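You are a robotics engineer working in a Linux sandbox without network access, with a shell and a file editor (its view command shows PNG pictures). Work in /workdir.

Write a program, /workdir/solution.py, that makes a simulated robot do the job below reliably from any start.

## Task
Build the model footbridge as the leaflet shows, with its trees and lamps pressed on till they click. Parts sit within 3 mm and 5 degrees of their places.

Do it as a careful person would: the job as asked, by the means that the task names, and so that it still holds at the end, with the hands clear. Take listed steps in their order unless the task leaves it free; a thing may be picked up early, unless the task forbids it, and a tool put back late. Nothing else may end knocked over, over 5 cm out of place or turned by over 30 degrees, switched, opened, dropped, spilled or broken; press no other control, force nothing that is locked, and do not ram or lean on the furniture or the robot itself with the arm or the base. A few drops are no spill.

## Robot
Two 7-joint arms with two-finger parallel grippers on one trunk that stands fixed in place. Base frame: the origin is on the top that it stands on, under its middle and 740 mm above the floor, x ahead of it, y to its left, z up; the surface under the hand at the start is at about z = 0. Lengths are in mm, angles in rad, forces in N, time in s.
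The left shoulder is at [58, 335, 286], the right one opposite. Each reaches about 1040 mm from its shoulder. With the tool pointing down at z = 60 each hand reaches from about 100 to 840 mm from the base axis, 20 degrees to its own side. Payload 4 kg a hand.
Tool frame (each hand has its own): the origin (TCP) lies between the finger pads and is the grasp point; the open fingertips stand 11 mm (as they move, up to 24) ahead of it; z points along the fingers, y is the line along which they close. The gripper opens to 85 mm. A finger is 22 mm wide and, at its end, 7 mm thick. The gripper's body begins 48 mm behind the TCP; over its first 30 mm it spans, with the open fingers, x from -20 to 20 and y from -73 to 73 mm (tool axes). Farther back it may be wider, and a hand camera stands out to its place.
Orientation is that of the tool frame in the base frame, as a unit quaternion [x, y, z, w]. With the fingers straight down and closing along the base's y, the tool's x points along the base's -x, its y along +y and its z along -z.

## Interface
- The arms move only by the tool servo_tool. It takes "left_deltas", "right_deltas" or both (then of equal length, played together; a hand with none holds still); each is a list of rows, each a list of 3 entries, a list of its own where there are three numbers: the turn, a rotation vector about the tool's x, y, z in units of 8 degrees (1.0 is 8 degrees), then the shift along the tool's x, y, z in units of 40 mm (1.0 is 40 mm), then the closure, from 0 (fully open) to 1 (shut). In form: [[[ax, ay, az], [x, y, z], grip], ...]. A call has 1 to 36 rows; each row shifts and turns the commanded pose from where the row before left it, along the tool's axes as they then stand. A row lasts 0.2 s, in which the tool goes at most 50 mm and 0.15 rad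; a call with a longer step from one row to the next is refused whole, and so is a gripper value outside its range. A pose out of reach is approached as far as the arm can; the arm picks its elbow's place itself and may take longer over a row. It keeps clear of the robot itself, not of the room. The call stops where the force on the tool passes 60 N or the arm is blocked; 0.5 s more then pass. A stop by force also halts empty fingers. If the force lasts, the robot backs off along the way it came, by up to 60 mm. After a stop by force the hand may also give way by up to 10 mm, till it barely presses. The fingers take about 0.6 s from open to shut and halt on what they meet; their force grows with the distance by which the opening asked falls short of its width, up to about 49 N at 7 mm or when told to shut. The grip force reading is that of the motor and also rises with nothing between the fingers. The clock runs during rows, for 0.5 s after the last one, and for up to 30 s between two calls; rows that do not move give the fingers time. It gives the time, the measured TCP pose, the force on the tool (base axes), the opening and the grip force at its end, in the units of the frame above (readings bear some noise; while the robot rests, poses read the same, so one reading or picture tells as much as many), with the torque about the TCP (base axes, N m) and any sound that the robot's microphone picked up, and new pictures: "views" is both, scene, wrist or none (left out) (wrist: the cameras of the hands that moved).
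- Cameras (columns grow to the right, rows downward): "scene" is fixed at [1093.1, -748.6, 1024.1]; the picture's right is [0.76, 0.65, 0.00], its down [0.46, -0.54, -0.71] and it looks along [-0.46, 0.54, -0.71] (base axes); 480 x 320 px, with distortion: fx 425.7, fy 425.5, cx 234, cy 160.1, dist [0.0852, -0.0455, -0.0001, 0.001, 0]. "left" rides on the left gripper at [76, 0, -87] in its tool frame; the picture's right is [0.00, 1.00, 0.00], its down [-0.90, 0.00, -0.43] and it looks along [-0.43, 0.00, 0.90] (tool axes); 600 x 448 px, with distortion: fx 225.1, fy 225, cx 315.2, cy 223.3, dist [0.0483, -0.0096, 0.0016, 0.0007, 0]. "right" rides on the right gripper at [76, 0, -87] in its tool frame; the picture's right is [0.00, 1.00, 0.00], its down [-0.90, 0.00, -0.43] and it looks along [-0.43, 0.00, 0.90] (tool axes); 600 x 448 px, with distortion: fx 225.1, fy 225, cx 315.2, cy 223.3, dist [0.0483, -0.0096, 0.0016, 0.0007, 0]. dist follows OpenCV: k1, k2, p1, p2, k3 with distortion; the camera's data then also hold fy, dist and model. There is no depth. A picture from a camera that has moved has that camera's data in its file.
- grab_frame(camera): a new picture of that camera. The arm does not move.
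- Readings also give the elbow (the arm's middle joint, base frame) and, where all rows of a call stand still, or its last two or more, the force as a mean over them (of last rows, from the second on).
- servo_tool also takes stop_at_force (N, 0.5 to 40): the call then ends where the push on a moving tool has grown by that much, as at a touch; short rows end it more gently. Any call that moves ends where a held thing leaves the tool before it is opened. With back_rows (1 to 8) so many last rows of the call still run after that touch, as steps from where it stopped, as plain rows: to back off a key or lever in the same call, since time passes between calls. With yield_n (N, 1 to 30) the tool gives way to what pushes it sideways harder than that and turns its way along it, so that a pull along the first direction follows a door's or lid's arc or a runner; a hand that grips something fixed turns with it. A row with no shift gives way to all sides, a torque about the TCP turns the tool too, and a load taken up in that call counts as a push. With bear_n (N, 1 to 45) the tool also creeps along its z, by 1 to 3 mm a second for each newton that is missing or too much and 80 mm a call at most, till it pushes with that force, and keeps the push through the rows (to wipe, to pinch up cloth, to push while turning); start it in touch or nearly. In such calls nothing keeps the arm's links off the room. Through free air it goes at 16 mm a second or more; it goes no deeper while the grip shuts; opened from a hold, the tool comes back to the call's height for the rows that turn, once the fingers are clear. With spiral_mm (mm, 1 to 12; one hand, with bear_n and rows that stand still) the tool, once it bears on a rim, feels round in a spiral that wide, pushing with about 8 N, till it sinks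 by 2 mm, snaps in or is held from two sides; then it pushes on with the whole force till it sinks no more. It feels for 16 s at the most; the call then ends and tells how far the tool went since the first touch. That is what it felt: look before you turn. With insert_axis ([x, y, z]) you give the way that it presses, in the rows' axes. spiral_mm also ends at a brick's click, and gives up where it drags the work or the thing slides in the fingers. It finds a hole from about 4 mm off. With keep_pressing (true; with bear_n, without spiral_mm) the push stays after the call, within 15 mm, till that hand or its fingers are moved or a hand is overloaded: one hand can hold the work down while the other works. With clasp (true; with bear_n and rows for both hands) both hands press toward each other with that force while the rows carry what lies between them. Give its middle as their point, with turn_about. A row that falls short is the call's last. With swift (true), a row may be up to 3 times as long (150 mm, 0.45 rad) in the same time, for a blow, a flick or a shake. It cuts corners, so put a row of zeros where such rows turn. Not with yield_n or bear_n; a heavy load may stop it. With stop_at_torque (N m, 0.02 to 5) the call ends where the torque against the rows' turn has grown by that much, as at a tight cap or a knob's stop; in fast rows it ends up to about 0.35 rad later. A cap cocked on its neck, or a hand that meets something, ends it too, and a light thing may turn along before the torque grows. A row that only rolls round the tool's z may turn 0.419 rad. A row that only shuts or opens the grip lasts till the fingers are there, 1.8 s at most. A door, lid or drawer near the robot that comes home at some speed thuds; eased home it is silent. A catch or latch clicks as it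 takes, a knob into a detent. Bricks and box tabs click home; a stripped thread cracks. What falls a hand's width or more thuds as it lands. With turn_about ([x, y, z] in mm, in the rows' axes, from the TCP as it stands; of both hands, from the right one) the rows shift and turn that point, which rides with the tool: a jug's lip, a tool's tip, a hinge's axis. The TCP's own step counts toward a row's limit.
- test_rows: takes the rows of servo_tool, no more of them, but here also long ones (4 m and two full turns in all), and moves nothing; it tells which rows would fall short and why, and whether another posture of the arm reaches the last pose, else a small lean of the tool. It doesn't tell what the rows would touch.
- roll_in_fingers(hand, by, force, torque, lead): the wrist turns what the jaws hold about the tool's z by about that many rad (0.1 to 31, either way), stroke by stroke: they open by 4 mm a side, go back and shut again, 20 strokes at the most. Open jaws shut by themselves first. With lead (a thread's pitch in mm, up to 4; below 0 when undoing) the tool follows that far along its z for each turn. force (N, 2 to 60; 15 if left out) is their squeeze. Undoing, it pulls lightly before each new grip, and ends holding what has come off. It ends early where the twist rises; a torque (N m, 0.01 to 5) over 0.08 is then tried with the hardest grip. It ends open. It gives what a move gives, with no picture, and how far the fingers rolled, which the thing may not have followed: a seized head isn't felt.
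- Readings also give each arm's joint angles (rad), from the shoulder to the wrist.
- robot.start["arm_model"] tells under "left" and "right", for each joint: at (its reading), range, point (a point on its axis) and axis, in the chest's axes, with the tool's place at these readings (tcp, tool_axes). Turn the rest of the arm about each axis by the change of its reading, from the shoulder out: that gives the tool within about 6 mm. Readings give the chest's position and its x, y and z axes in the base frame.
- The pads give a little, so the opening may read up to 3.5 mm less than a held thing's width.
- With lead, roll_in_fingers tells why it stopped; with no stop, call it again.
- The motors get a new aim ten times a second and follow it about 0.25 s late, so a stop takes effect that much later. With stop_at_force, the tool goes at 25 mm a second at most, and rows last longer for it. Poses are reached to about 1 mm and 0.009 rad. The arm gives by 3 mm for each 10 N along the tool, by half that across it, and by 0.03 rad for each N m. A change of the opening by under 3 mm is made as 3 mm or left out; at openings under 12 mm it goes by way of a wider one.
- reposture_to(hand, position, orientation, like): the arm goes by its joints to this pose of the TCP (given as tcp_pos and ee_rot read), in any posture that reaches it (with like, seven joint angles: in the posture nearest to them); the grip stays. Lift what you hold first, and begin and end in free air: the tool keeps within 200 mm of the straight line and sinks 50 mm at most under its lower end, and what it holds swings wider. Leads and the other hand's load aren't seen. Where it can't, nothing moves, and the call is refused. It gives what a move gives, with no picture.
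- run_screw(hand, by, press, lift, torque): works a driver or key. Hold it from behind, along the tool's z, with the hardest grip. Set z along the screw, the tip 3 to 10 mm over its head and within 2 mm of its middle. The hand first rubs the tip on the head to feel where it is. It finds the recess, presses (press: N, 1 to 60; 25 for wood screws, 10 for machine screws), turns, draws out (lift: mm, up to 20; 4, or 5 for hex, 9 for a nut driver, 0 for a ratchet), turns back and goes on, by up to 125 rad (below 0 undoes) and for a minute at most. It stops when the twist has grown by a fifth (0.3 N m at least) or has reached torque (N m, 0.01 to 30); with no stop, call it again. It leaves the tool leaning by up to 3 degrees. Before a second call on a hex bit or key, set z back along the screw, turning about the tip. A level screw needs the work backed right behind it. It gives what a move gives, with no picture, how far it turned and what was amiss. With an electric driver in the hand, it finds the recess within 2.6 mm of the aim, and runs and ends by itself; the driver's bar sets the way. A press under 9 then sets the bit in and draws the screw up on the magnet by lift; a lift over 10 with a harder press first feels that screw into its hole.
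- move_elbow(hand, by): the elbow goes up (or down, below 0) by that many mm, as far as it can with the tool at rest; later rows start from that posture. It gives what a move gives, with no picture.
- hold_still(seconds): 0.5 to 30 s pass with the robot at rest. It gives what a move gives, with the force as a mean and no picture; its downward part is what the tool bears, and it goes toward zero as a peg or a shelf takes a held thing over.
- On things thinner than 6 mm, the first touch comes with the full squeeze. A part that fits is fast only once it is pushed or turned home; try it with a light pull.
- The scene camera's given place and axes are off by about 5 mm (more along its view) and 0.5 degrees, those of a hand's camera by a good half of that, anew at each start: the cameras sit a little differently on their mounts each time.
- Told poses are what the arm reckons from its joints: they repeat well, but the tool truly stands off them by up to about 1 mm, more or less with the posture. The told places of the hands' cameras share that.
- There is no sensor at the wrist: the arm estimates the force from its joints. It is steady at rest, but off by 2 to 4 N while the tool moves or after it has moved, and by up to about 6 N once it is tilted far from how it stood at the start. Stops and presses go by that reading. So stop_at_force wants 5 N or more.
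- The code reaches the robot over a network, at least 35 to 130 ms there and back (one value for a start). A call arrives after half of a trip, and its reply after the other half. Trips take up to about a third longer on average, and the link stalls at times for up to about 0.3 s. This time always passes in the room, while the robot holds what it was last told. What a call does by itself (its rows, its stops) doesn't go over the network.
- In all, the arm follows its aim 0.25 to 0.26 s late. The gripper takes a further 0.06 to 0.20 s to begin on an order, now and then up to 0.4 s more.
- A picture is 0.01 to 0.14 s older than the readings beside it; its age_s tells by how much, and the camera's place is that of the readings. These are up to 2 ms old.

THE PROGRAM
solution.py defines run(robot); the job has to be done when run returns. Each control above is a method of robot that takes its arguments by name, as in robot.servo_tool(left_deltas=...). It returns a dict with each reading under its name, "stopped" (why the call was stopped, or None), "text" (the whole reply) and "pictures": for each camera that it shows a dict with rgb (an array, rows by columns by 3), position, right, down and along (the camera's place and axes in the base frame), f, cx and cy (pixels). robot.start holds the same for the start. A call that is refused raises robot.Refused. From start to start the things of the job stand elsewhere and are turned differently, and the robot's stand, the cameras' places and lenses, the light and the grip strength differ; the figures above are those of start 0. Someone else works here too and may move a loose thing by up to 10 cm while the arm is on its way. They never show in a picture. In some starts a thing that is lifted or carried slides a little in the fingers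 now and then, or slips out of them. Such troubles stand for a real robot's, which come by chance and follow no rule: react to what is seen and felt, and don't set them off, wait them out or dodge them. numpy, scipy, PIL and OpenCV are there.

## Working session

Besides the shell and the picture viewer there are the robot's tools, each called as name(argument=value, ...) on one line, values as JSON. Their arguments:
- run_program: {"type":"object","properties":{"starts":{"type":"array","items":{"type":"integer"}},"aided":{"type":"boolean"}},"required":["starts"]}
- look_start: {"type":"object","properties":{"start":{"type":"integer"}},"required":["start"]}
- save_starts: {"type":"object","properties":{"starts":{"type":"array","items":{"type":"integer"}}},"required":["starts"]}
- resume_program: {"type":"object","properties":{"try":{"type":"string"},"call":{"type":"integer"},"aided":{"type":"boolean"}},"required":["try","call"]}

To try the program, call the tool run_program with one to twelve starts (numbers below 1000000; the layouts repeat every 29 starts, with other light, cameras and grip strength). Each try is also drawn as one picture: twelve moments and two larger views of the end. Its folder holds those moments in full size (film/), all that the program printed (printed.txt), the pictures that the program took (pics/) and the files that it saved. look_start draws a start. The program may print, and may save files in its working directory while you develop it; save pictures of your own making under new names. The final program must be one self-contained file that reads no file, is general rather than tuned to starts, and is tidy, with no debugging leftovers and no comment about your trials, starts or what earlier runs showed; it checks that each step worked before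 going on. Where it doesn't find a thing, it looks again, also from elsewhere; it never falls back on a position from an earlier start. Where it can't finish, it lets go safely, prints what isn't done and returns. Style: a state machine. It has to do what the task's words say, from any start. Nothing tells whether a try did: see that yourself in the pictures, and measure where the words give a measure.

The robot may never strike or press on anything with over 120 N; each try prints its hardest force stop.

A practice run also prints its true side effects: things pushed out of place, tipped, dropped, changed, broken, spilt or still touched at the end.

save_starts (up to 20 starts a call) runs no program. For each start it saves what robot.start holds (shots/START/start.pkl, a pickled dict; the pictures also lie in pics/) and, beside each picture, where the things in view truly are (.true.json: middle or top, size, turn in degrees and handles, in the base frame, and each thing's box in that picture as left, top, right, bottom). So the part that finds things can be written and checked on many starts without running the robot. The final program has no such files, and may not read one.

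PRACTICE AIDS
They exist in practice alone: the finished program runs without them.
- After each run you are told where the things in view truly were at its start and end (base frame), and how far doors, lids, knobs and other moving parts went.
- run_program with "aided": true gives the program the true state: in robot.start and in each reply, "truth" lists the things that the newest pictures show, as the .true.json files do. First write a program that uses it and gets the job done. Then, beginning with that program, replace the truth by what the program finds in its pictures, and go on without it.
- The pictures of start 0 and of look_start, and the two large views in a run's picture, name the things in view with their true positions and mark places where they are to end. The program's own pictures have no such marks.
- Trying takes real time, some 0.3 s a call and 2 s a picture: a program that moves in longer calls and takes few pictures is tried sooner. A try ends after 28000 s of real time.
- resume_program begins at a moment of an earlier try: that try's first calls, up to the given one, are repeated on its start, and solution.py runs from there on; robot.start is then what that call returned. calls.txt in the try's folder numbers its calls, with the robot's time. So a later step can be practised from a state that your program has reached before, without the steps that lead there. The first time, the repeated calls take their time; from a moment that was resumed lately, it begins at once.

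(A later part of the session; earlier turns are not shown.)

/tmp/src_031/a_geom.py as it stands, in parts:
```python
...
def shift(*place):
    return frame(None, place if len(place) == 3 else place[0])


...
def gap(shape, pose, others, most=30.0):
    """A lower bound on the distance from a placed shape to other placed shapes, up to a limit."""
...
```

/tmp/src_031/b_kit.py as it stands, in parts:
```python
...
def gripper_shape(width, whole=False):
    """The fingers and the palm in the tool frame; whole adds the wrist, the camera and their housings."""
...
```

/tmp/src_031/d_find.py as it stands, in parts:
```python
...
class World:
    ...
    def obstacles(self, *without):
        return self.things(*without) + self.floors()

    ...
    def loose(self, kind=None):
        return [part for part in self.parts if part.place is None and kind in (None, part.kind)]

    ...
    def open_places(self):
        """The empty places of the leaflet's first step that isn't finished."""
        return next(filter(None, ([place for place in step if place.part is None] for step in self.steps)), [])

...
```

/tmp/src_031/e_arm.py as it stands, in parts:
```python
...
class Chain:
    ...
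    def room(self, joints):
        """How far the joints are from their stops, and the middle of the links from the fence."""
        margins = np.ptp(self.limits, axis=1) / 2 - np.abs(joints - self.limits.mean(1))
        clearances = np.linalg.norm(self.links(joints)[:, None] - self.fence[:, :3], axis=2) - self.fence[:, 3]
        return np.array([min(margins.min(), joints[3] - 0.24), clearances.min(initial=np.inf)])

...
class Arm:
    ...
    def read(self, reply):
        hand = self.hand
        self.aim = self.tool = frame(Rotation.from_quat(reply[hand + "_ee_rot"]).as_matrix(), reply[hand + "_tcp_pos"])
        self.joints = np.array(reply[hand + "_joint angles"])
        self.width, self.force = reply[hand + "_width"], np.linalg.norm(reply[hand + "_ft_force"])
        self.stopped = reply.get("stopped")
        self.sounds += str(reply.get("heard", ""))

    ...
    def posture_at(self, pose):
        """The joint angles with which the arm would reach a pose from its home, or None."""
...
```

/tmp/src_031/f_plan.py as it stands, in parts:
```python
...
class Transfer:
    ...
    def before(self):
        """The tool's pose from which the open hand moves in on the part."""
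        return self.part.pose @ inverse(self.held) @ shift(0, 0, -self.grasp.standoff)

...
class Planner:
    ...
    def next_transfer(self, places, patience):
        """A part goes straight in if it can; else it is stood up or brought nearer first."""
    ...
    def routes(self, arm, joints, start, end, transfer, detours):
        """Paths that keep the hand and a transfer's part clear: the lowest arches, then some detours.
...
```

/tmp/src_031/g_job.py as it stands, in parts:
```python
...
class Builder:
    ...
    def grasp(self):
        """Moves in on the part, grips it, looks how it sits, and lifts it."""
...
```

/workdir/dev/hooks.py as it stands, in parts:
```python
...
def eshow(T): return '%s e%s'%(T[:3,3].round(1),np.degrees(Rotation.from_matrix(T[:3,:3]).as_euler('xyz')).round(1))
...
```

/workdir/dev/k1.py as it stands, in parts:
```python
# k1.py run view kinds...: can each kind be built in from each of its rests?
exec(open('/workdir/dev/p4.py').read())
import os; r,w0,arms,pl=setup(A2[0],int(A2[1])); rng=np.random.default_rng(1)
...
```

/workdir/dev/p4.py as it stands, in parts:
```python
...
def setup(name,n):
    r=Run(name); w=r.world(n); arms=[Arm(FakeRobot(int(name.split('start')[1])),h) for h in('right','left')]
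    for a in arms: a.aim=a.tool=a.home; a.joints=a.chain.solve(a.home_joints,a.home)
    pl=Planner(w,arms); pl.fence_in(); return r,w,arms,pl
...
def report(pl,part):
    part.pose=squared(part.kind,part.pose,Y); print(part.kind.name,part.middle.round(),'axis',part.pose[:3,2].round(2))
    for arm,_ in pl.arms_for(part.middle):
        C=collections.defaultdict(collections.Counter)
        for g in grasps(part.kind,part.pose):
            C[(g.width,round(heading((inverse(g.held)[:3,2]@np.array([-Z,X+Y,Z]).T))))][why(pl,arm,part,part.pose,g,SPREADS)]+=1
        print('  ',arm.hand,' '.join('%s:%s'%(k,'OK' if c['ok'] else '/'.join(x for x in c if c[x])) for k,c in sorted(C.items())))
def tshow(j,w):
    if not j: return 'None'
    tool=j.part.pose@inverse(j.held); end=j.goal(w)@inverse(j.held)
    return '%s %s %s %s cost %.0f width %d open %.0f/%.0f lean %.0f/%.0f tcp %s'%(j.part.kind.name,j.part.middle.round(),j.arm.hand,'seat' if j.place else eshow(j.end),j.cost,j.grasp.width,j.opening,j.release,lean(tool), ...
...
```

```bash
cd /workdir && cat src/b_kit.py
```

```text
# ---------------------------------------------------------------- the hand

def fingertip(width):
    """How far the fingertips stand ahead of the TCP at an opening."""
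    return -33 + np.sqrt(57.5 ** 2 - (width / 2 - 5.7) ** 2)


@lru_cache(maxsize=None)
def gripper_shape(width, whole=False):
    """The fingers and the palm in the tool frame; whole adds the wrist, the camera and their housings."""
    shape = Shape()
    half, tip = width / 2, fingertip(width)
    knuckle = 68 - 0.11 * (85 - width), -87 + 0.39 * (85 - width)
    links = [(11, [(half, tip), (half + 7.5, tip), (half + 7.5, tip - 38), (half, tip - 38)]),
             (8, [(half + 7.7, tip - 5), (half + 13, tip - 20), (half + 15, tip - 48), (half + 2, tip - 48)]),
             (19.5, [(half + 2, tip - 39), (half + 13, tip - 39), (half + 15, tip - 46), (half + 1, tip - 46),
                     (6, -78), (20, -84)]),
             (14, [(half + 8, tip - 42), (half + 31, tip - 46), (half + 33, tip - 54), (half + 8, tip - 54)]),
             (14, [(half + 19, tip - 48), (half + 32, tip - 48), knuckle, (knuckle[0], knuckle[1] - 8), (25, -90)])]
    for (reach, outline), sign in itertools.product(links, (-1, 1)):
        shape.solid([[x, sign * y, z] for x in (-reach, reach) for y, z in outline])
    shape.lathe([(38, -92), (38, -78), (30, -58)])
    if whole:
        shape.lathe([(50, -360), (50, -140), (42, -92)])
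        for x0, x1, wide, z0, z1 in ((40, 98, 18, -130, -76), (30, 78, 48, -170, -130), (-54, -30, 20, -126, -84)):
            shape.box(x0, x1, -wide, wide, z0, z1, edges=False)
    return shape.finish()


# ---------------------------------------------------------------- the kit

TABLE_TOP, BOARD_TOP, GROUND, DECK_TOP = 0.0, 12.0, 28.0, 79.0
SLOT_SIDE, SLOT_DEPTH, TRUSS_PEG = 22.3, 11.0, 70.0
LEAFLET_RIDGE = (-130, -210, 278), (-130, 210, 278)


def table_shape():
    return Shape().box(-1500, 1500, -1500, 1500, -50, 0, edges=False).finish()


def robot_shape():
    """The robot's post and the pedestals of its arms."""
    shape = Shape().lathe([(45, 0), (45, 600)], sides=8)
    for side in (-1, 1):
        shape.lathe([(48, 0), (48, 340)], 60, 330 * side, sides=8)
    return shape.finish()


def with_racks(shape):
    """Adds the two racks of the project board, in which the trusses stand."""
    for x in (-365, -310):
        shape.box(x - 9, x + 9, -42, 82, 0, 9, edges=False)
    return shape


def board_shape():
    shape = Shape(None, 6.0).box(-400, 400, -160, 160, -12, 0, edges=False).rectangle(-400, 400, -160, 160, 0)
    for x in (175, 230, 290, 360):
        shape.lathe([(4, 0), (4, 10)], x, -100, sides=6)
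    return with_racks(shape).finish()


def board_look():
    """The board is known by its rim against the table."""
    shape = Shape()
    for side, (paint, reach, z) in itertools.product((-1, 1), (("board", -30, 0), ("table", 30, -12))):
        shape.painted(paint).box(-400, 400, side * 160, side * (160 + reach), z - 0.1, z, edges=False)
        shape.box(side * 400, side * (400 + 2 * reach), -160, 160, z - 0.1, z, edges=False)
    return shape.finish()


def leaflet_shape():
    """The leaflet on its stand; its origin is the middle of its lower edge, and it faces along x."""
    shape = Shape(None, 6.0).prism([(-195, 0), (0, 0), (-130, 278), (-145, 278)], -220, 220, edges=False)
    return shape.line([LEAFLET_RIDGE[0], (0, -210, 0), (0, 210, 0), LEAFLET_RIDGE[1]]).finish()


def leaflet_look():
    """The leaflet is known by its lower part against the table."""
    shape, low = Shape("grey"), [(0, 0), (-0.1, 0), (-28, 60)]
    shape.prism(low, -210, 210, edges=False).painted("table").box(0, 25, -210, 210, 0, 0.1, edges=False)
    return shape.prism(low, -270, -210, edges=False).prism(low, 210, 270, edges=False).finish()


def baseboard_shape():
    """The baseboard with its pegs and its print; its top is at z = 0."""
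    shape = Shape(None, 3.0).box(-200, 200, -70, 70, -14, 0, edges=False).rectangle(-200, 200, -70, 70, 0)
    shape.painted("water").box(-54, 54, -70, 70, -1, 0, edges=False)
    across = np.linspace(-66, 66, 45)
    for end, period, phase in ((-1, 20, 0.64), (1, 20.5, 4.92)):
        for bank in (55.9, 69):
            shape.line([(end * bank + 7.2 * np.sin(y / period + phase), y, 0) for y in across])
        shape.line([(end * x, y, 0) for x, y in ((200, -20), (120, -20), (120, 20), (200, 20))]).painted("grass")
        for x0, x1, y0, y1 in ((70, 120, -70, 70), (120, 200, -70, -20), (120, 200, 20, 70)):
            shape.box(end * x0, end * x1, y0, y1, -1, 0, edges=False)
        shape.painted(None)
        for x, y, radius, height in ((105, -17, 3, 10), (105, 17, 3, 10), (137, 0, 3, 8), (165, 0, 3, 8),
                                     (160, 53, 4, 10), (170, -53, 3, 10)):
            shape.peg(end * x, y, 0, radius, height)
    return shape.finish()


def pier_shape():
    shape = Shape("grey", 1.5).box(-15, 15, -29, 29, 0, 36).circle(0, 17, 0, 3.6).circle(0, -17, 0, 3.6)
    return shape.painted(None).peg(0, 0, 36, 3, 12.3).finish()


def deck_shape():
    shape = Shape("wood").box(-125, 125, -29, 29, 0, 15)
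    for side in (-1, 1):
        shape.circle(105 * side, 0, 15, 3.6).circle(105 * side, 0, 0, 3.6)
        shape.rectangle(-119.6, 119.6, 18.15 * side, 26.6 * side, 15)
    return shape.finish()


def stair_shape():
    shape = Shape("wood", 1.5)
    for i in range(6):
        shape.box(10 * i - 30, 30, -17, 17, 8.5 * i, 8.5 * i + 8.5)
    return shape.circle(20, 0, 0, 3.5).circle(-8, 0, 0, 3.5).finish()


def truss_shape():
    shape = Shape("red").box(-118, 118, -3, 3, 2, 17).box(-83, 83, -3, 3, 67, 76)
    shape.box(-116.5, 116.5, -1.5, 1.5, 0, 2, edges=False)
    for x in (-78, -39, 0, 39, 78):
        shape.bar((x, 16), (x, 68), 4, 4)
    for end in (-1, 1):
        shape.bar((115.5 * end, 13), (81 * end, 70), 6, 5.4)
        for x in (0, 39):
            shape.bar(((x - 1) * end, 14), ((x + 40) * end, 70), 3, 3)
    shape.painted(None)
    for x in (-TRUSS_PEG, 0, TRUSS_PEG):
        shape.peg(x, 0, 76, 2, 9.3)
    return shape.finish()


def beam_shape():
    shape = Shape("white", 1.0).box(-7, 7, -29, 29, 0, 9)
    for y, z in itertools.product((-SLOT_SIDE, SLOT_SIDE), (0, 9)):
        shape.circle(0, y, z, 2.6)
    return shape.finish()


def tree_shape():
    shape = Shape("clay", 1.0).lathe([(11, 0), (11, 11), (4.1, 16)], rims=(0, 1)).lathe([(4, 16), (4, 27.5)], sides=6)
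    crown = [(5, 27.3), (12.3, 33), (14.7, 41), (15.2, 51), (15.1, 62), (13, 72), (9.4, 81), (3, 90)]
    return shape.painted("leaf").lathe(crown).finish()


def lamp_shape():
    shape = Shape("black", 1.0).lathe([(9, 0), (9, 15.8), (3, 22)], rims=(0, 1))
    shape.lathe([(2.6, 22), (2.6, 64.3)], sides=6).lathe([(8, 78), (2, 84)], rims=(0,))
    return shape.painted("glass").lathe([(5, 64.3), (7.4, 78)]).finish()


class Pinch:
    """Where a part may be pinched: a point, the line of closing, the width there, and a cost.

    From pointing down the part's z, the tool may be turned about that line by any of the angles; only at the
    seating ones can the part go into its place.
    """

    def __init__(self, point, axis, width, cost, seating=(-15, 0, 15), angles=range(-180, 180, 15)):
        self.point, self.axis, self.width, self.cost = np.array(point, float), axis, width, cost
        self.seating, self.angles = seating, angles


def low_pinches(z, axis, width, thickness, cost, seating, angles):
    """Pinches that stand up a thin, lying part: a corner of the leaning fingers ends just over the floor."""
    pinches = []
    for degrees in (sign * angle for angle in angles for sign in (-1, 1)):
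        along = -turn(axis, degrees)[:3, 2]
        depth = thickness / 2 - 1.45 - 11 * abs(along[2]) - 3 * np.linalg.norm(along[:2])
        pinches.append(Pinch(z * Z + depth * unit(along * [1, 1, 0]), axis, width, cost, seating, (degrees,)))
    return pinches


class Kind:
    """A sort of thing; rests lists the directions in its own frame that may point up, the proper one first."""

    def __init__(self, name, shape, rests=(Z,), symmetry=2, pinches=(), look=None):
        self.name, self.shape, self.pinches, self.look = name, shape, pinches, look or shape
        self.rests = [aligning(np.array(up, float), Z) for up in rests]
        self.is_round = symmetry > 2
        self.twins = [turn(Z, 360 * i / symmetry) for i in range(symmetry)]

    def mismatch(self, a, b):
        """Distance and angle between two poses that show the same as soon as they differ by a symmetry."""
        distance = np.linalg.norm(carry(a, self.shape.middle) - carry(b, self.shape.middle))
        if self.is_round:
            return distance, angle_between(a[:3, 2], b[:3, 2])
        return distance, min(apart(a @ twin, b)[1] for twin in self.twins)

    def lowest(self, pose):
        return carry(pose, self.shape.corners)[:, 2].min()


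TABLE = table_shape()
ROBOT = robot_shape()
COLUMN = Shape().lathe([(60, -400), (60, 15)], sides=8).finish()
FITTINGS = with_racks(Shape().box(-386, -274, -156, -138, 0, 0.1, edges=False)).finish()
BOARD = Kind("project board", board_shape(), look=board_look())
LEAFLET = Kind("leaflet", leaflet_shape(), symmetry=1, look=leaflet_look())
BASEBOARD = Kind("baseboard", baseboard_shape())
PIER = Kind("pier", pier_shape(), (Z, X, Y), 2, [Pinch((0, 0, 24), X, 30, 0), Pinch((0, 0, 24), Y, 58, 12)])
DECK = Kind("deck", deck_shape(), (Z, Y, -Z), 2, [Pinch((0, 0, 8.5), Y, 58, 0)])
STAIR = Kind("stair", stair_shape(), (Z, Y, -Y, -X, (0.65, 0, -0.76)), 1,
             [Pinch((x, 0, z), Y, 34, cost) for x, z, cost in ((14, 24, 0), (19, 28, 6), (6, 18, 10))]
             + [Pinch((5 * i, 0, 8.5 * i + 14.3), X, 60 - 10 * i, 50 + abs(i - 2), ()) for i in range(5)])
TRUSS = Kind("truss", truss_shape(), (Z, Y), 2,
             [Pinch((0, 0, 66), Y, 6, 0), *low_pinches(52, X, 4, 6, 40, (-45, -30, 30, 45), (30, 45, 90, 135))])
BEAM = Kind("cross beam", beam_shape(), (Z, X), 2, [Pinch((0, 0, 5), Y, 58, 0), Pinch((0, 0, 5), X, 14, 6)]
            + [Pinch((x, 0, z), Y, 58, cost, range(-45, 60, 15))
               for x, z, cost in ((6, 5, 15), (-6, 5, 15), (0, 8, 25))])
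TREE = Kind("tree", tree_shape(), (Z, X, (1, 0, 0.09)), 24,
            [Pinch((0, 0, 55), Y, 30, 0), Pinch((0, 0, 7), Y, 22, 70, ())])
LAMP = Kind("lamp", lamp_shape(), (Z, X), 24, [Pinch((0, 0, 76), Y, 16, 0), Pinch((0, 0, 14), Y, 18, 50, ()),
            *low_pinches(72, Y, 16, 18, 30, (), (45, 60)), *low_pinches(12.5, Y, 18, 18, 20, (), (45, 60))])


class Place:
    """Where a part belongs, in the baseboard's frame, and how deep it sinks onto its pegs or into its slot.

    holds lists two points at which other parts carry it, each with the place of that part; play is how far it may
    stand off them, along the bridge and across it.
    """

    def __init__(self, kind, pose, depth, holds=(), play=(0.2, 0.2)):
        self.kind, self.pose, self.depth, self.holds, self.play = kind, pose, depth, holds, np.array([*play, 0])
        self.part = None
        self.needs_click, self.has_clicked = kind in (TREE, LAMP), False

    @property
    def is_done(self):
        return self.part is not None and self.has_clicked == self.needs_click


def leaflet_steps():
    """The places of each step of the leaflet, in its order."""
    ends = (1, -1)
    piers = [Place(PIER, shift(105 * end, 0, 0), 10) for end in ends]
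    deck = Place(DECK, shift(0, 0, 36), 12, [(pier, carry(pier.pose, (0, 0, 46))) for pier in piers], (0.4, 0.4))
    stairs = [Place(STAIR, shift(157 * end, 0, 0) @ turn(Z, 90 + 90 * end), 8) for end in ends]
    trusses = [Place(TRUSS, shift(0, SLOT_SIDE * side, 51 - SLOT_DEPTH), SLOT_DEPTH,
                     [(deck, (100 * end, SLOT_SIDE * side, 51)) for end in ends], (0.8, 0.2)) for side in ends]
    beams = [Place(BEAM, shift(x, 0, 127 - SLOT_DEPTH), 10,
                   [(truss, carry(truss.pose, (x, 0, 83))) for truss in trusses]) for x in (0, TRUSS_PEG, -TRUSS_PEG)]
    trees = [Place(TREE, shift(160 * end, 53, 0), 10) for end in ends]
    lamps = [Place(LAMP, shift(170 * end, -53, 0), 10) for end in ends]
    return [piers, [deck], stairs, trusses, beams, trees, lamps]
```

```bash
cd /workdir && cat > dev/u1.py <<'E'
exec(open('/workdir/dev/p4.py').read())
r,w,arms,pl=setup('033_start252',999); places=w.open_places()
t0=time.time(); j=pl.next_transfer(places,1) or pl.next_transfer(places,4); print(tshow(j,w),pl.patience,'%.0fs'%(time.time()-t0))
arm=j.arm; b=j.before(); over=shift(0,0,30)@b
print(eshow(b), j.grasp.standoff)
for nm,e in(('before',b),('over',over)):
    print(nm,'no joints',len(list(itertools.islice(pl.routes(arm,None,arm.home,e,None,100),20))),'joints',len(list(itertools.islice(pl.routes(arm,arm.home_joints,arm.home,e,None,100),20))))
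    print('  posture',arm.posture_at(e))
obst=w.obstacles()
for h in range(0,260,20):
    p=shift(0,0,h)@b; jj=arm.posture_at(p)
    print(h,round(gap(gripper_shape(85,True),p,obst,16),1), jj if jj is None else (jj.round(2),arm.chain.room(jj).round(2)))
for p in w.loose(places[0].kind): report(pl,p)
E
python dev/u1.py
```

```text
stair [ 579. -167.   29.] right [ 577.67 -123.33   11.99] e[   0.      0.   -150.18] cost 137 width 60 open 78/68 lean 30/60 tcp [ 0. 11. 21.] 1 8s
[ 602.58 -168.06   89.89] e[-179.79   30.13   -0.85] 57.072431864335464
before no joints 20 joints 20
  posture None
over no joints 20 joints 0
  posture None
0 16 None
20 16 None
40 16 None
60 16 None
80 16 None
100 16 None
120 16 None
140 16 None
160 16 None
180 16 None
200 16 None
220 16 None
240 16 None
stair [ 579. -167.   29.] axis [ 1.   -0.02 -0.  ]
   right (20, -150):ik/deck (20, -135):floor/deck (20, -120):deck/spread (20, -105):spread (20, -90):OK (20, -75):OK (20, -60):ik (20, -45):ik (20, -30):ik (30, -150):ik/deck (30, -135):floor/deck (30, -120):deck/spread (30, -105):spread (30, -90):OK (30, -75):OK (30, -60):spread/follow/ik (30, -45):ik (30, -30):ik (40, -150):ik/floor (40, -135):floor/deck (40, -120):deck/spread (40, -105):spread (40, -90):OK (40, -75):OK (40, -60):spread/follow (40, -45):ik (40, -30):ik (50, -150):ik/floor/deck (50, -135):floor/deck (50, -120):deck/spread (50, -105):spread (50, -90):OK (50, -75):OK (50, -60):OK (50, -45):ik (50, -30):ik (60, -150):ik/floor/deck (60, -135):floor/deck (60, -120):OK (60, -105):OK (60, -90):OK (60, -75):OK (60, -60):OK (60, -45):ik (60, -30):ik
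   left (20, -150):ik (20, -135):floor/deck (20, -120):deck/spread (20, -105):spread (20, -90):ik (20, -75):ik (20, -60):ik (20, -45):ik (20, -30):ik (30, -150):ik (30, -135):floor/deck (30, -120):deck/spread (30, -105):spread (30, -90):ik (30, -75):ik (30, -60):ik (30, -45):ik (30, -30):ik (40, -150):ik (40, -135):floor/deck (40, -120):deck/spread (40, -105):spread (40, -90):follow (40, -75):ik (40, -60):ik (40, -45):ik (40, -30):ik (50, -150):ik (50, -135):floor/deck (50, -120):deck/spread (50, -105):spread (50, -90):follow (50, -75):ik (50, -60):ik (50, -45):ik (50, -30):ik (60, -150):ik (60, -135):floor/deck (60, -120):OK (60, -105):OK (60, -90):follow (60, -75):ik (60, -60):ik (60, -45):ik (60, -30):ik
```

```bash
cd /workdir && cat src/d_find.py
```

```text
# ---------------------------------------------------------------- finding things

def spins(angles, axis=Z):
    """Turns about an axis, as an array of poses."""
    poses = np.tile(np.eye(4), (len(angles), 1, 1))
    poses[:, :3, :3] = Rotation.from_rotvec(np.outer(angles, axis)).as_matrix()
    return poses


def first_guesses(kind, rests, seeds, votes, levels, random, count=4000):
    """Poses at rest on one of the levels, each with a point of its surface over a seed."""
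    shape = kind.shape
    _, cells, crowd = np.unique(np.round(seeds / (0.3 * shape.radius)), axis=0, return_inverse=True, return_counts=True)
    chance = votes ** 2 / crowd[cells.ravel()]
    seeds = random.choice(seeds, count, p=chance / chance.sum())
    rests = np.array([shift(-kind.lowest(rest) * Z) @ rest for rest in rests])
    poses = spins(random.uniform(0, 2 * np.pi, count)) @ random.choice(rests, count)
    anchors = np.einsum("nij,nj->ni", poses[:, :3, :3], random.choice(kind.look.skin[0], count))
    poses[:, :2, 3] = (seeds - anchors)[:, :2]
    poses[:, 2, 3] += random.choice(levels, count)
    return poses


def jiggled(kind, poses, step, random, tumbling):
    """Poses shifted and turned at random by about a step; tumbling, some also tilt, rise or sink."""
    count, shape = len(poses), kind.shape
    moves = random.normal(size=(count, 6)) * step * random.lognormal(-0.3, 0.6, (count, 1))
    moves[:, [0, 1, 5]] *= tumbling * (random.random((count, 1)) < 0.5)
    moved = poses.copy()
    moved[:, :3, :3] = Rotation.from_rotvec(moves[:, :3] * 1.6 / shape.radius).as_matrix() @ poses[:, :3, :3]
    moved[:, :3, 3] += (poses - moved)[:, :3, :3] @ shape.middle + moves[:, 3:]
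    moved[:, 2, 3] -= np.minimum((moved[:, 2, :3] @ shape.corners.T).min(1) + moved[:, 2, 3], 0)
    return moved


def climb(kind, palette, poses, random, step, wanted, tumbling=False):
    """Lets the better poses climb to the colours that suit them, and gives the best distinct ones."""
    scores = palette.scores(poses)
    for kept, tries, share in ((200, 12, 1), (120, 16, 0.7), (70, 24, 0.5), (40, 30, 0.35), (30, 40, 0.25),
                               (24, 40, 0.17), (24, 40, 0.1)):
        best = np.argsort(-scores)[:kept]
        poses, scores = poses[best], scores[best]
        tried = jiggled(kind, np.repeat(poses, tries, 0), step * share, random, tumbling)
        results = palette.scores(tried).reshape(-1, tries)
        better = np.flatnonzero(results.max(1) > scores)
        poses[better] = tried[better * tries + results.argmax(1)[better]]
        scores[better] = results.max(1)[better]
    distinct = []
    for pose in poses[np.argsort(-scores)]:
        if all(distance > 0.8 * step or angle > 20 for distance, angle in (kind.mismatch(pose, d) for d in distinct)):
            distinct.append(pose)
    return distinct[:wanted]


def level_prior(kind, pose, mm=4.0):
    """A thing that lies flat may shift and turn, but not tilt or rise."""
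    degrees = np.degrees(1.5 * mm / kind.shape.radius)
    return Prior(pose, np.array([0.01, 0.01, degrees]), np.array([mm, mm, 0.02]), about=kind.shape.middle)


def find_flat(kind, views, random, level, expected=None, blanks=None):
    """Finds one of the big things, which lie flat on a known level: anywhere, or around an expected pose."""
    palette = Palette(views, kind.look, blanks)
    if expected is None:
        seeds, votes = palette.seeds(level + 25, random)
        if len(seeds) == 0:
            return None
        poses = first_guesses(kind, kind.rests, seeds, votes, [level], random, 12000)
    else:
        poses = shift(expected[:3, 3]) @ turn(Z, heading(expected[:3, 0])) @ spins(random.uniform(-0.35, 0.35, 12000))
        poses[:, :2, 3] += random.uniform(-150, 150, (len(poses), 2))
        poses[:, 2, 3] = level - kind.lowest(np.eye(4))
    pose = climb(kind, palette, poses, random, 25, 1)[0]
    total, shown = palette.sums(pose[None])
    return pose if total[0] > 0.25 * shown[0] > 0 else None


def fit_along(kind, views, pose, axis, screens):
    """Fits a big flat thing whose place along one of its axes is known only roughly."""
    starts = [pose @ shift(along * axis) for along in range(-156, 157, 12)]
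    fits = [fit(views, kind.shape, start, level_prior(kind, start), (8, 5, 3, 2), screens) for start in starts]
    return best_borne_out(views, kind.shape, fits, screens)


def resting(kind, pose, levels):
    """The poses close to this one in which a thing rests flat on one of the levels."""
    middle, corners = kind.shape.middle, kind.shape.corners
    for rest in kind.rests:
        up = pose[:3, :3] @ rest[2, :3]
        if kind.is_round and abs(rest[2, 2]) < 0.5:
            up = rest[2, 2] * pose[:3, 2] + np.sqrt(1 - rest[2, 2] ** 2) * unit(Z - pose[2, 2] * pose[:3, 2])
        flat = shift(carry(pose, middle)) @ aligning(up, Z) @ frame(pose[:3, :3]) @ shift(-middle)
        flat = shift(min((level - kind.lowest(flat) for level in levels), key=abs) * Z) @ flat
        if np.linalg.norm(carry(flat, corners) - carry(pose, corners), axis=1).max() < 4.5:
            yield flat


def settle(kind, views, pose, levels, screens):
    """Fits a pose to the edges. A thing that may rest flat is taken to, unless it fits clearly better leaning."""
    shape, spreads = kind.shape, np.array([3, 3, 3 if len(views) > 1 else 0.25])
    free = fit(views, shape, pose, Prior(pose, 4, spreads, about=shape.middle), (4, 3, 2), screens)
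    fits = [(fit(views, shape, free, Prior(free, 3, 0.7 * spreads, about=shape.middle), (2, 2), screens), -0.15)]
    fits += [(fit(views, shape, flat, level_prior(kind, flat, 2), reaches, screens), 0)
             for start, reaches in ((pose, (4, 3, 2, 2)), (free, (2, 2))) for flat in resting(kind, start, levels)]
    return max(fits, key=lambda fitted: edge_support(views, shape, fitted[0], screens)[0] + fitted[1])[0]


def nearest_views(views, point, screens, count=6):
    seeing = [view for view in views if view.sees(point[None])[0]]
    seeing.sort(key=lambda view: np.linalg.norm(view.eye - point) + 200 * (not view.sees(point[None], screens)[0]))
    return seeing[:count]


class Sighting:
    """A fitted pose of a part, and how well its colours and its edges bear it out.

    Far from the project board, where other things stand, its edges have to fit better. Only on its own pegs or in
    its slot may it reach into something.
    """

    def __init__(self, kind, palette, pose, world):
        shape, screens = kind.shape, world.screens()
        views = nearest_views(palette.views, carry(pose, shape.middle), screens)
        self.pose = settle(kind, views, pose, world.levels, screens)
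        self.support, length = edge_support(views, shape, self.pose, screens)
        (total,), (shown,) = palette.sums(self.pose[None])
        self.colour = total / max(shown, 1e-6)
        self.merit = np.sqrt(max(total + 0.1 * shown, 0)) * max(self.support - 0.2, 0) * np.sqrt(length)
        self.is_sound = (self.support > (0.33 if world.is_near_board(carry(self.pose, shape.middle)) else 0.52)
                         and self.colour > min(0.05, 1.2 - 2 * self.support) and length > 4 * shape.radius
                         and (any(np.less(kind.mismatch(self.pose, goal), (11, 15)).all() for goal in world.goals(kind))
                              or overlap(shape, self.pose, world.obstacles()) < max(4.8, 50 * (self.support - 0.45))))


def find_part(kind, views, world):
    """The best sighting of a part of this kind that the world doesn't hold yet, or None.

    A quick search is followed by a thorough one, and then by quick ones round the project board, away from
    whatever misled those.
    """
    palette, levels, random = Palette(views, kind.shape, world.blanks(views)), world.levels, world.random
    seeds, votes = palette.seeds(max(levels) + np.ptp(kind.shape.corners[:, 2]), random)
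    leaning = [blend(kind.rests[0], rest, share) for rest in kind.rests[1:] for share in np.arange(0.1, 1.7, 0.1)]
    quick = [(kind.rests[:1], levels, 4, False), (kind.rests[1:], levels, 2, False), (kind.rests, levels, 3, True)]
    thorough = [([rest], [level], 2, False) for rest in kind.rests for level in set(levels)]
    thorough += [(leaning[first:first + 4], levels, 2, True) for first in range(0, len(leaning), 4)]
    sightings = []
    for searches in (quick, thorough, quick, quick):
        if len(seeds) == 0:
            break
        guesses = [pose for rests, heights, wanted, tumbling in searches
                   for pose in climb(kind, palette, first_guesses(kind, rests, seeds, votes, heights, random), random,
                                     4 + 0.1 * kind.shape.radius, wanted, tumbling)]
        scores = palette.scores(np.array(guesses))
        if scores.max() <= 0:
            break
        guesses, fresh = [pose for pose, score in zip(guesses, scores) if score > 0.3 * scores.max()], []
        guesses += [shift(0, 0, high) @ goal for goal in world.goals(kind) for high in (0, 4, 9) if not sightings]
        for _ in range(3):
            fresh += [Sighting(kind, palette, pose, world) for pose in guesses]
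            best = max(fresh, key=lambda seen: seen.merit * (0.3 + seen.is_sound))
            if best.is_sound and best.support > 0.55:
                return best
            guesses = jiggled(kind, np.tile(best.pose, (4, 1, 1)), 3, random, True)
        if sightings:
            tried = cKDTree([carry(seen.pose, kind.shape.middle)[:2] for seen in fresh])
            untried = (tried.query(seeds[:, :2])[0] > kind.shape.radius) & world.is_near_board(seeds)
            seeds, votes = seeds[untried], votes[untried]
        sightings += fresh
    return max((seen for seen in sightings if seen.is_sound), key=lambda seen: seen.merit, default=None)


def table_extent(views, board):
    """The rectangle, in the project board's axes, in which the pictures show the table."""
    masks = [cv2.erode(np.uint8(view.evidence["table"] > 60), np.ones((9, 9)))[::4, ::4] for view in views]
    points = [view.on_level(np.argwhere(mask)[:, ::-1] * 4, TABLE_TOP) for view, mask in zip(views, masks)]
    low, high = np.percentile(carry(inverse(board), np.vstack(points + [board[:3, 3]])), [0.2, 99.8], axis=0)
    return min(low[0], -410), max(high[0], 410), min(low[1], -170), max(high[1], 170)


def facing_robot(pose):
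    """Of a flat thing's two like poses, the one whose y points toward the robot."""
    return pose if pose[:2, 1] @ pose[:2, 3] < 0 else pose @ turn(Z, 180)


def fit_hold(view, shape, held, screens, freedom=1):
    """The pose of a held part in the tool frame, as a picture shows it; freedom scales its play in the pads."""
    pose, pads = view.tool @ held, carry(inverse(held), (0, 0, 10))
    degrees, mm = np.array([0.7, 0.4 * freedom, 0.7]), np.array([0.7 * freedom, 0.8, 0.4 * freedom])
    prior = Prior(pose, degrees, mm, view.tool, pads)
    return inverse(view.tool) @ fit([view], shape, pose, prior, (4, 3, 2, 2), screens)


def hold_support(view, shape, held, screens):
    """How well a picture bears out a held part."""
    support, length = edge_support([view], shape, view.tool @ held, screens)
    return support * min(length / shape.radius, 1)


class Marks:
    """The edges of a held part just where its hand's camera shows them, weighted by how well they tell of a slide."""

    def __init__(self, view, shape, held, screens):
        self.shape, pose = shape, view.tool @ held
        points, pixels, normals = visible_edges(view, shape, pose, screens)
        shown = np.flatnonzero(borne_out(view, pixels, normals) > 0.2)
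        shown = shown[::len(shown) // 400 + 1]
        points, pixels, self.normals = points[shown], pixels[shown], normals[shown]
        pull = np.einsum("ni,nij->nj", self.normals, view.gradient(carry(pose, points))) @ pose[:3, :3]
        self.points = points + pull * (match_edges(view, pixels, self.normals, 2)[0] / np.sum(pull ** 2, 1))[:, None]
        self.along = unit(np.cross(pull, points - carry(inverse(pose), view.eye)))
        self.weights = np.minimum(np.linalg.norm(pull @ held[[0, 2], :3].T, axis=1), 0.4) ** 2
        self.weights /= self.weights.sum() + 0.1

    def outline(self, _eye):
        return self.points, self.along

    def pixels(self, view, holds):
        poses = view.tool @ holds
        placed = np.einsum("nij,kj->nki", poses[:, :3, :3], self.points) + poses[:, None, :3, 3]
        return view.project(placed.reshape(-1, 3))[0].reshape(len(poses), -1, 2)

    def match(self, view, held):
        return borne_out(view, self.pixels(view, held[None])[0], self.normals) @ self.weights

    def contrasts(self, view, holds):
        """For each pose in the tool frame, how much the picture changes across the marks."""
        pixels = self.pixels(view, holds)
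        inner, outer = (sample(view.tone, pixels + side * self.normals) for side in (-1.3, 1.3))
        return sharpness(np.linalg.norm(outer - inner, axis=2) / 3, (inner + outer)[..., 0] / 2) @ self.weights

    def best_slide(self, view, held, screens, random, count=16000):
        """The pose that suits a picture best, among those that a slide between the pads may have led to."""
        slides = spins(random.normal(0, 0.2, count) * random.random(count), Y)
        falls = np.outer(36 * random.random(count) ** 2.5, view.tool[2, :3])
        slides[:, :3, 3] = (random.normal(0, (3, 1, 4), (count, 3)) - falls) * [1, 0, 1]
        scores = np.concatenate([self.contrasts(view, some @ held) for some in np.array_split(slides, 40)])
        return max((fit_hold(view, self, slide @ held, screens, 5) for slide in slides[np.argsort(-scores)[:12]]),
                   key=lambda pose: self.match(view, pose))

    def follow(self, view, held, screens, random):
        """The part's pose in the tool frame as a later picture shows it, or None; and whether it has slid there."""
        unmoved = self.match(view, held)
        best = held if unmoved > 0.75 else self.best_slide(view, held, screens, random)
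        self.debug = self.match(view, best), unmoved, best  #DEV
        if max(self.match(view, best), unmoved) < 0.4:
            return None, True
        has_slid = self.match(view, best) > unmoved + 0.18
        return fit_hold(view, self.shape, best if has_slid else held, screens), has_slid


class Part:
    """A part that has been seen. Once it is built in, it has a place and its pose follows the baseboard."""

    def __init__(self, kind, pose):
        self.kind, self.pose, self.place = kind, pose, None

    @property
    def middle(self):
        return carry(self.pose, self.kind.shape.middle)


class World:
    """What is known of the things on the table.

    Traces are the points at which parts were lost from sight, and bumps those at which a travelling hand met something.
    """

    def __init__(self):
        self.random = np.random.default_rng(0)
        self.baseboard = self.board = self.leaflet = self.extent = None
        self.steps = leaflet_steps()
        self.places = [place for step in self.steps for place in step]
        self.parts, self.traces, self.bumps = [], [], []
        self.levels = [TABLE_TOP, BOARD_TOP, BOARD_TOP, BOARD_TOP]

    def screens(self, *without):
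        """The things that stand up from the table and may hide others."""
        things = [(part.kind.shape, part.pose) for part in self.parts if part not in without]
        return things + ([] if self.leaflet is None else [(LEAFLET.shape, self.leaflet)])

    def things(self, *without):
        return self.screens(*without) + [(ROBOT, np.eye(4))]

    def floors(self):
        flat = (BOARD.shape, self.board), (BASEBOARD.shape, self.baseboard), (TABLE, np.eye(4))
        return [(shape, pose) for shape, pose in flat if pose is not None]

    def obstacles(self, *without):
        return self.things(*without) + self.floors()

    def blanks(self, views):
        """For each view, the pixels in which no further part can be: off the table, or on known things."""
        table = self.board @ shift(0, 0, TABLE_TOP - BOARD_TOP)
        known = self.things() + [(FITTINGS, self.board)]
        return [view.outside(table, *self.extent) | view.covered(known, 2) for view in views]

    def is_on_table(self, point):
        x, y, _ = carry(inverse(self.board), point)
        return self.extent[0] + 40 < x < self.extent[1] - 40 and self.extent[2] + 40 < y < self.extent[3] - 40

    def is_near_board(self, points):
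        return np.all(np.abs(carry(inverse(self.board), points)[..., :2]) < (480, 240), -1)

    def note_fall(self, point):
        """A part that has fallen from a point may lie on the baseboard, or on the deck."""
        deck = [(part.kind.shape, part.pose) for part in self.built() if part.kind is DECK]
        self.levels = self.levels[:4] + ([GROUND, DECK_TOP] if gap(COLUMN, shift(point), deck, 1) < 1 else [GROUND])

    def loose(self, kind=None):
        return [part for part in self.parts if part.place is None and kind in (None, part.kind)]

    def built(self):
        return [place.part for place in self.places if place.part]

    def missing(self, kind):
        return sum(place.kind is kind for place in self.places) - sum(part.kind is kind for part in self.parts)

    @property
    def has_all_parts(self):
        return len(self.parts) == len(self.places)

    def open_places(self):
        """The empty places of the leaflet's first step that isn't finished."""
        return next(filter(None, ([place for place in step if place.part is None] for step in self.steps)), [])

    def foreseen(self, kind):
        """The world as it may be when the turn comes to the last part of a kind."""
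        earlier = list(itertools.takewhile(lambda place: place.kind is not kind, self.places))
        alike = [place for place in self.places if place.kind is kind and kind is not DECK]
        world = copy.copy(self)
        world.parts = [Part(place.kind, self.baseboard @ place.pose) for place in earlier + alike]
        world.parts += [part for part in self.parts if all(part.kind is not place.kind for place in earlier)]
        return world

    def borne_by(self, place):
        return [other for other in self.places if place in dict(other.holds)]

    def target(self, place):
        """The pose that a part takes in a place, given where the parts that carry it truly stand."""
        if not place.holds:
            return self.baseboard @ place.pose
        planned = np.array([point for _, point in place.holds]) * [1, 1, 0]
        actual = np.array([carry(inverse(self.baseboard) @ holder.part.pose @ inverse(holder.pose), point)
                           for holder, point in place.holds]) * [1, 1, 0]
        actual -= np.clip(actual - planned, -place.play, place.play)
        spin = turn(Z, heading(actual[1] - actual[0]) - heading(planned[1] - planned[0]))
        return self.baseboard @ shift(actual.mean(0)) @ spin @ shift(-planned.mean(0)) @ place.pose

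    def goals(self, kind):
        return [self.target(place) for place in self.open_places() if place.kind is kind]

    def sits_in(self, part, place):
        distance, angle = part.kind.mismatch(part.pose, self.baseboard @ place.pose)
        return distance < 2.8 and angle < 4.7

    def way_onto_board(self):
        """The shift that brings an overhanging baseboard onto the project board, as far as there is room; or None."""
        corners = carry(inverse(self.board) @ self.baseboard, BASEBOARD.shape.corners)
        beyond = np.clip(corners, (-400, -160, -50), (400, 160, 50)) - corners
        way = self.board[:3, :3] @ np.clip(beyond.max(0) + beyond.min(0), -32, 32)
        ways = [share * way + aside * self.board[:3, 0] for share in (1, 0.8, 0.6) for aside in (0, -10, 10, -20, 20)]
        rooms = [gap(BASEBOARD.shape, shift(way) @ self.baseboard, self.things(), 3) for way in ways]
        return ways[np.argmax(rooms)] if np.linalg.norm(way) > 8 and max(rooms) > 0 else None

    def sway(self, views):
        """How far leaning trusses carry the cross beams to one side."""
        asides = []
        for beam in [part for part in self.built() if part.kind is BEAM]:
            starts = [shift(aside * self.baseboard[:3, 1]) @ beam.pose for aside in (0, -3, 3)]
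            screens = self.screens(beam)
            fits = [fit(views, BEAM.shape, start, Prior(start, 1, 1), (3, 2, 2), screens) for start in starts]
            asides.append((inverse(self.baseboard) @ best_borne_out(views, BEAM.shape, fits, screens))[1, 3])
        return abs(np.median(asides))

    def build_in(self, part, place):
        part.pose = min((part.pose @ twin for twin in part.kind.twins),
                        key=lambda pose: apart(pose, self.baseboard @ place.pose)[1])
        part.place, place.part = place, part

    def take_out(self, part):
        if part.place:
            part.place.part = part.place = None

    def forget(self, part):
        self.take_out(part)
        self.parts.remove(part)
        self.traces.append(part.middle * [1, 1, 0] + BOARD_TOP * Z)

    def move_baseboard(self, pose):
        for part in self.built():
            part.pose = pose @ inverse(self.baseboard) @ part.pose
        self.baseboard = pose

    def fit_baseboard(self, views, reaches=(5, 3, 2, 2)):
        """The baseboard's pose as these views show it, or None if it isn't about where it was."""
        level = shift(*self.baseboard[:2, 3], GROUND) @ turn(Z, heading(self.baseboard[:3, 0]))
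        prior, screens = Prior(level, np.array([0.3, 0.3, 1]), np.array([2, 2, 0.8])), self.screens()
        pose = fit(views, BASEBOARD.shape, self.baseboard, prior, reaches, screens)
        return pose if edge_support(views, BASEBOARD.shape, pose, screens)[0] > 0.42 else None

    def track_baseboard(self, views, reaches=(5, 3, 2, 2)):
        pose = self.fit_baseboard(views, reaches)
        if pose is not None:
            self.move_baseboard(pose)
        return pose is not None

    def refind_baseboard(self, views):
        """Searches the views for a baseboard that has been moved."""
        before, pose = self.baseboard, find_flat(BASEBOARD, views, self.random, GROUND - 14)
        if pose is not None:
            self.move_baseboard(min((pose @ twin for twin in BASEBOARD.twins), key=lambda pose: apart(pose, before)[1]))
            if self.track_baseboard(views, (10, 6, 4, 3, 2, 2)):
                return True
        self.move_baseboard(before)
        return False

    def anchored(self, views):
        """Those views that show the baseboard, each put right for what its arm stood off the told pose."""
        fitted = [(view, pose) for view in views for pose in [self.fit_baseboard([view])] if pose is not None]
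        for view, pose in fitted:
            view.told, view.tool = (self.baseboard @ inverse(pose) @ told for told in (view.told, view.tool))
        return [view for view, _ in fitted]

    def refit(self, part, views, degrees, mm):
        """Fits a part anew near its known pose; gives how well the views bear it out, or None if it hardly shows."""
        shape, screens = part.kind.shape, self.screens(part)
        reaches = (3, 2, 2) if np.max(mm) < 1 else (5, 3, 2, 2)
        prior = Prior(part.pose, np.array(degrees), np.array(mm), self.baseboard, shape.middle)
        pose = fit(views, shape, part.pose, prior, reaches, screens)
        support, length = edge_support(views, shape, pose, screens)
        if length < 2.5 * shape.radius:
            return None
        if support > 0.35:
            part.pose = pose
        return support

    def review(self, views, *without):
        """Forgets the loose parts that these views show to be gone."""
        for part in self.loose():
            near = [view for view in views if np.linalg.norm(view.eye - part.middle) < 330]
            shape, screens = part.kind.shape, self.screens(part)
            if near and part not in without:
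                pose = fit(near, shape, part.pose, Prior(part.pose, 1, 1.5, about=shape.middle), (3, 2), screens)
                support, length = edge_support(near, shape, pose, screens)
                if length > 4 * shape.radius and support < 0.25:
                    self.forget(part)

    def calibrate(self, views):
        """Finds how a hand's camera sits, and which way round the baseboard lies, from its views of the baseboard."""
        mount, trials = views[0].mount, []
        for twin in BASEBOARD.twins:
            mount.error, pose = np.eye(4), self.baseboard @ twin
            pose = fit(views, BASEBOARD.shape, pose, level_prior(BASEBOARD, pose), (10, 6, 4, 3, 2, 2), calibrate=True)
            trials.append((edge_support(views, BASEBOARD.shape, pose)[0], pose, mount.error))
        support, self.baseboard, mount.error = max(trials, key=lambda trial: trial[0])
        return support > 0.5

    def find_bench(self, views):
        """Finds the project board, the leaflet and the table's rim."""
        hiding = [(BASEBOARD.shape, self.baseboard)]
        blanks = [view.covered(hiding, 2) for view in views]
        board = find_flat(BOARD, views, self.random, TABLE_TOP, facing_robot(self.baseboard) @ shift(0, -70, 0), blanks)
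        if board is None:
            return False
        self.board = fit_along(BOARD, views, board, X, hiding)
        self.extent = table_extent(views, self.board)
        behind_board = self.board @ shift(0, 190, 0) @ turn(Z, -90)
        leaflet = find_flat(LEAFLET, views, self.random, TABLE_TOP, behind_board, blanks)
        if leaflet is not None:
            self.leaflet = fit_along(LEAFLET, views, leaflet, Y, hiding)
        return leaflet is not None

    def find_missing(self, views):
        """Searches the views for every part whose place isn't known, the bigger ones first."""
        for kind in (DECK, TRUSS, PIER, STAIR, TREE, BEAM, LAMP):
            while views and self.missing(kind):
                seen = find_part(kind, views, self)
                if seen is None:
                    break
                self.parts.append(Part(kind, seen.pose))
                self.parts[-1].seen = seen  #DEV

    def find_afresh(self, views):
        """Searches the views for all loose parts, in case a wrong one hides a missing one; keeps the fuller list."""
        known, self.parts = self.parts, self.built()
        self.find_missing(views)
        self.parts = max(known, self.parts, key=len)
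```

```bash
cd /workdir && cat runs/0{2[2-9],3}*/printed.txt | grep -i "slipped out" | sort | uniq -c; ls -d runs/0{2[2-9],3}* | wc -l; ls runs/032_start260/pics | grep png | tr '\n' ' ' | cut -c1-1500; cat dev/mont.py | head -30
```

```text
     13 Setback: the cross beam slipped out
      9 Setback: the deck slipped out
     13 Setback: the lamp slipped out
     16 Setback: the pier slipped out
     17 Setback: the stair slipped out
     15 Setback: the tree slipped out
      5 Setback: the truss slipped out
91
000_left.png 000_right.png 000_scene.png 001_scene.png 002_right.png 003_left.png 011_right.png 016_right.png 022_right.png 025_right.png 029_right.png 032_right.png 036_right.png 039_right.png 043_right.png 049_left.png 052_left.png 056_left.png 059_left.png 063_left.png 066_left.png 070_left.png 073_left.png 079_left.png 085_left.png 094_left.png 099_left.png 1026_right.png 102_left.png 1030_right.png 1033_right.png 1036_right.png 106_left.png 1113_right.png 1116_right.png 1119_right.png 111_left.png 1122_right.png 117_left.png 122_left.png 129_left.png 133_left.png 138_left.png 143_left.png 152_left.png 157_left.png 160_left.png 163_left.png 170_right.png 176_right.png 181_right.png 186_right.png 192_right.png 199_left.png 204_left.png 210_left.png 216_left.png 220_left.png 226_right.png 232_right.png 240_right.png 243_right.png 247_right.png 250_right.png 264_right.png 267_right.png 270_right.png 273_right.png 278_right.png 282_right.png 286_right.png 289_right.png 292_right.png 295_right.png 298_right.png 301_right.png 304_right.png 309_left.png 313_left.png 316_left.png 319_left.png 322_left.png 325_left.png 328_left.png 331_left.png 334_left.png 340_right.png 343_right.png 346_right.png 349_right.png 353_right.png 357_right.png 360_right.png 363_right.png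 366_right.png 369_right.png 372_right.png 375_right.png 382_left.png 385_left.png 388_left.png 391_left.png 394_left.png 397_left.png 400_left.png 403_left.png 406_left.png 492_right.png 495_right.png 498_right.png 50
import sys,pickle,numpy as np,cv2
# mont.py out cols scale files...
out,cols,sc=sys.argv[1],int(sys.argv[2]),float(sys.argv[3])
ims=[]
for f in sys.argv[4:]:
    crop=None
    if ':' in f: f,c=f.split(':'); crop=list(map(int,c.split(',')))
    im=pickle.load(open(f,'rb'))['pic']['rgb'][:,:,::-1] if f.endswith('pkl') else cv2.imread(f)
    if crop: im=im[crop[1]:crop[3],crop[0]:crop[2]]
    im=cv2.resize(np.ascontiguousarray(im),None,fx=sc,fy=sc,interpolation=cv2.INTER_CUBIC)
    cv2.putText(im,f.split('/')[-1],(3,14),0,0.5,(255,0,255),1)
    ims.append(im)
h=max(i.shape[0] for i in ims);w=max(i.shape[1] for i in ims)
rows=(len(ims)+cols-1)//cols
W=np.zeros((rows*h,cols*w,3),np.uint8)
for k,i in enumerate(ims): W[k//cols*h:k//cols*h+i.shape[0],k%cols*w:k%cols*w+i.shape[1]]=i
cv2.imwrite(out,W)
```

```bash
cd /workdir && P=runs/032_start260/pics; python dev/mont.py /tmp/m.png 3 0.7 $P/226_right.png $P/232_right.png $P/240_right.png $P/243_right.png $P/247_right.png $P/250_right.png; grep -l "deck slipped out" runs/*/printed.txt | while read f; do echo $f $(grep -A3 "deck slipped out" $f | tr '\n' '|' | cut -c1-150) "=>" $(grep -c "is built" $f); done
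```

```text
runs/017_start10/printed.txt Setback: the deck slipped out|dropped truss [ 473. -267. 164.]|Setback: the truss slipped out|Setback: the truss slipped out| => 0
runs/017_start2/printed.txt Setback: the deck slipped out|Setback: no deck is to be had|Setback: no deck is to be had|Setback: no deck is to be had| => 0
runs/020_start12/printed.txt Setback: the deck slipped out|Setback: no deck is to be had|Setback: no deck is to be had|Setback: no deck is to be had| => 0
runs/020_start2/printed.txt Setback: the deck slipped out|Setback: no deck is to be had|Setback: no deck is to be had|Setback: no deck is to be had| => 0
runs/020_start7/printed.txt Setback: the deck slipped out|Setback: no deck is to be had|Setback: no deck is to be had|Setback: no deck is to be had| => 0
runs/021_start12/printed.txt Setback: the deck slipped out|Setback: no deck is to be had|Setback: no deck is to be had|Setback: no deck is to be had| => 0
runs/022_start106/printed.txt Setback: the deck slipped out|Setback: the deck slid in the fingers|Setback: the stair slid in the fingers|Setback: the truss slipped out| => 1
runs/025_start89/printed.txt Setback: the deck slipped out|Setback: no deck is to be had|Setback: things have moved|dropped stair [636. 167. 161.]| => 0
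runs/025_start91/printed.txt Setback: the deck slipped out|Setback: no deck is to be had|Setback: no deck is to be had|Setback: no deck is to be had| => 1
runs/025_start92/printed.txt Setback: the deck slipped out|Setback: the deck is hemmed in|dropped cross beam [ 623. -282. 79.]|Setback: the cross beam slipped out| => 0
runs/025_start98/printed.txt Setback: the deck slipped out|Setback: no deck is to be had|Setback: the deck stood on a rim|dropped stair [220. 92. 145.]| => 1
runs/026_start204/printed.txt Setback: the deck slipped out|Setback: the way was blocked|Setback: the way was blocked|Setback: the stair slid in the fingers| => 1
runs/026_start210/printed.txt Setback: the deck slipped out|Setback: the truss slid in the fingers|Setback: the tree slid in the fingers|The footbridge is built.| => 1
runs/028_start217/printed.txt Setback: the deck slipped out|Setback: the stair slid in the fingers|Setback: the stair stood on a rim|Setback: the truss slid in the fingers| => 1
runs/032_start260/printed.txt Setback: the deck slipped out|Setback: no deck is to be had|Setback: no deck is to be had|Setback: no deck is to be had| => 0
```

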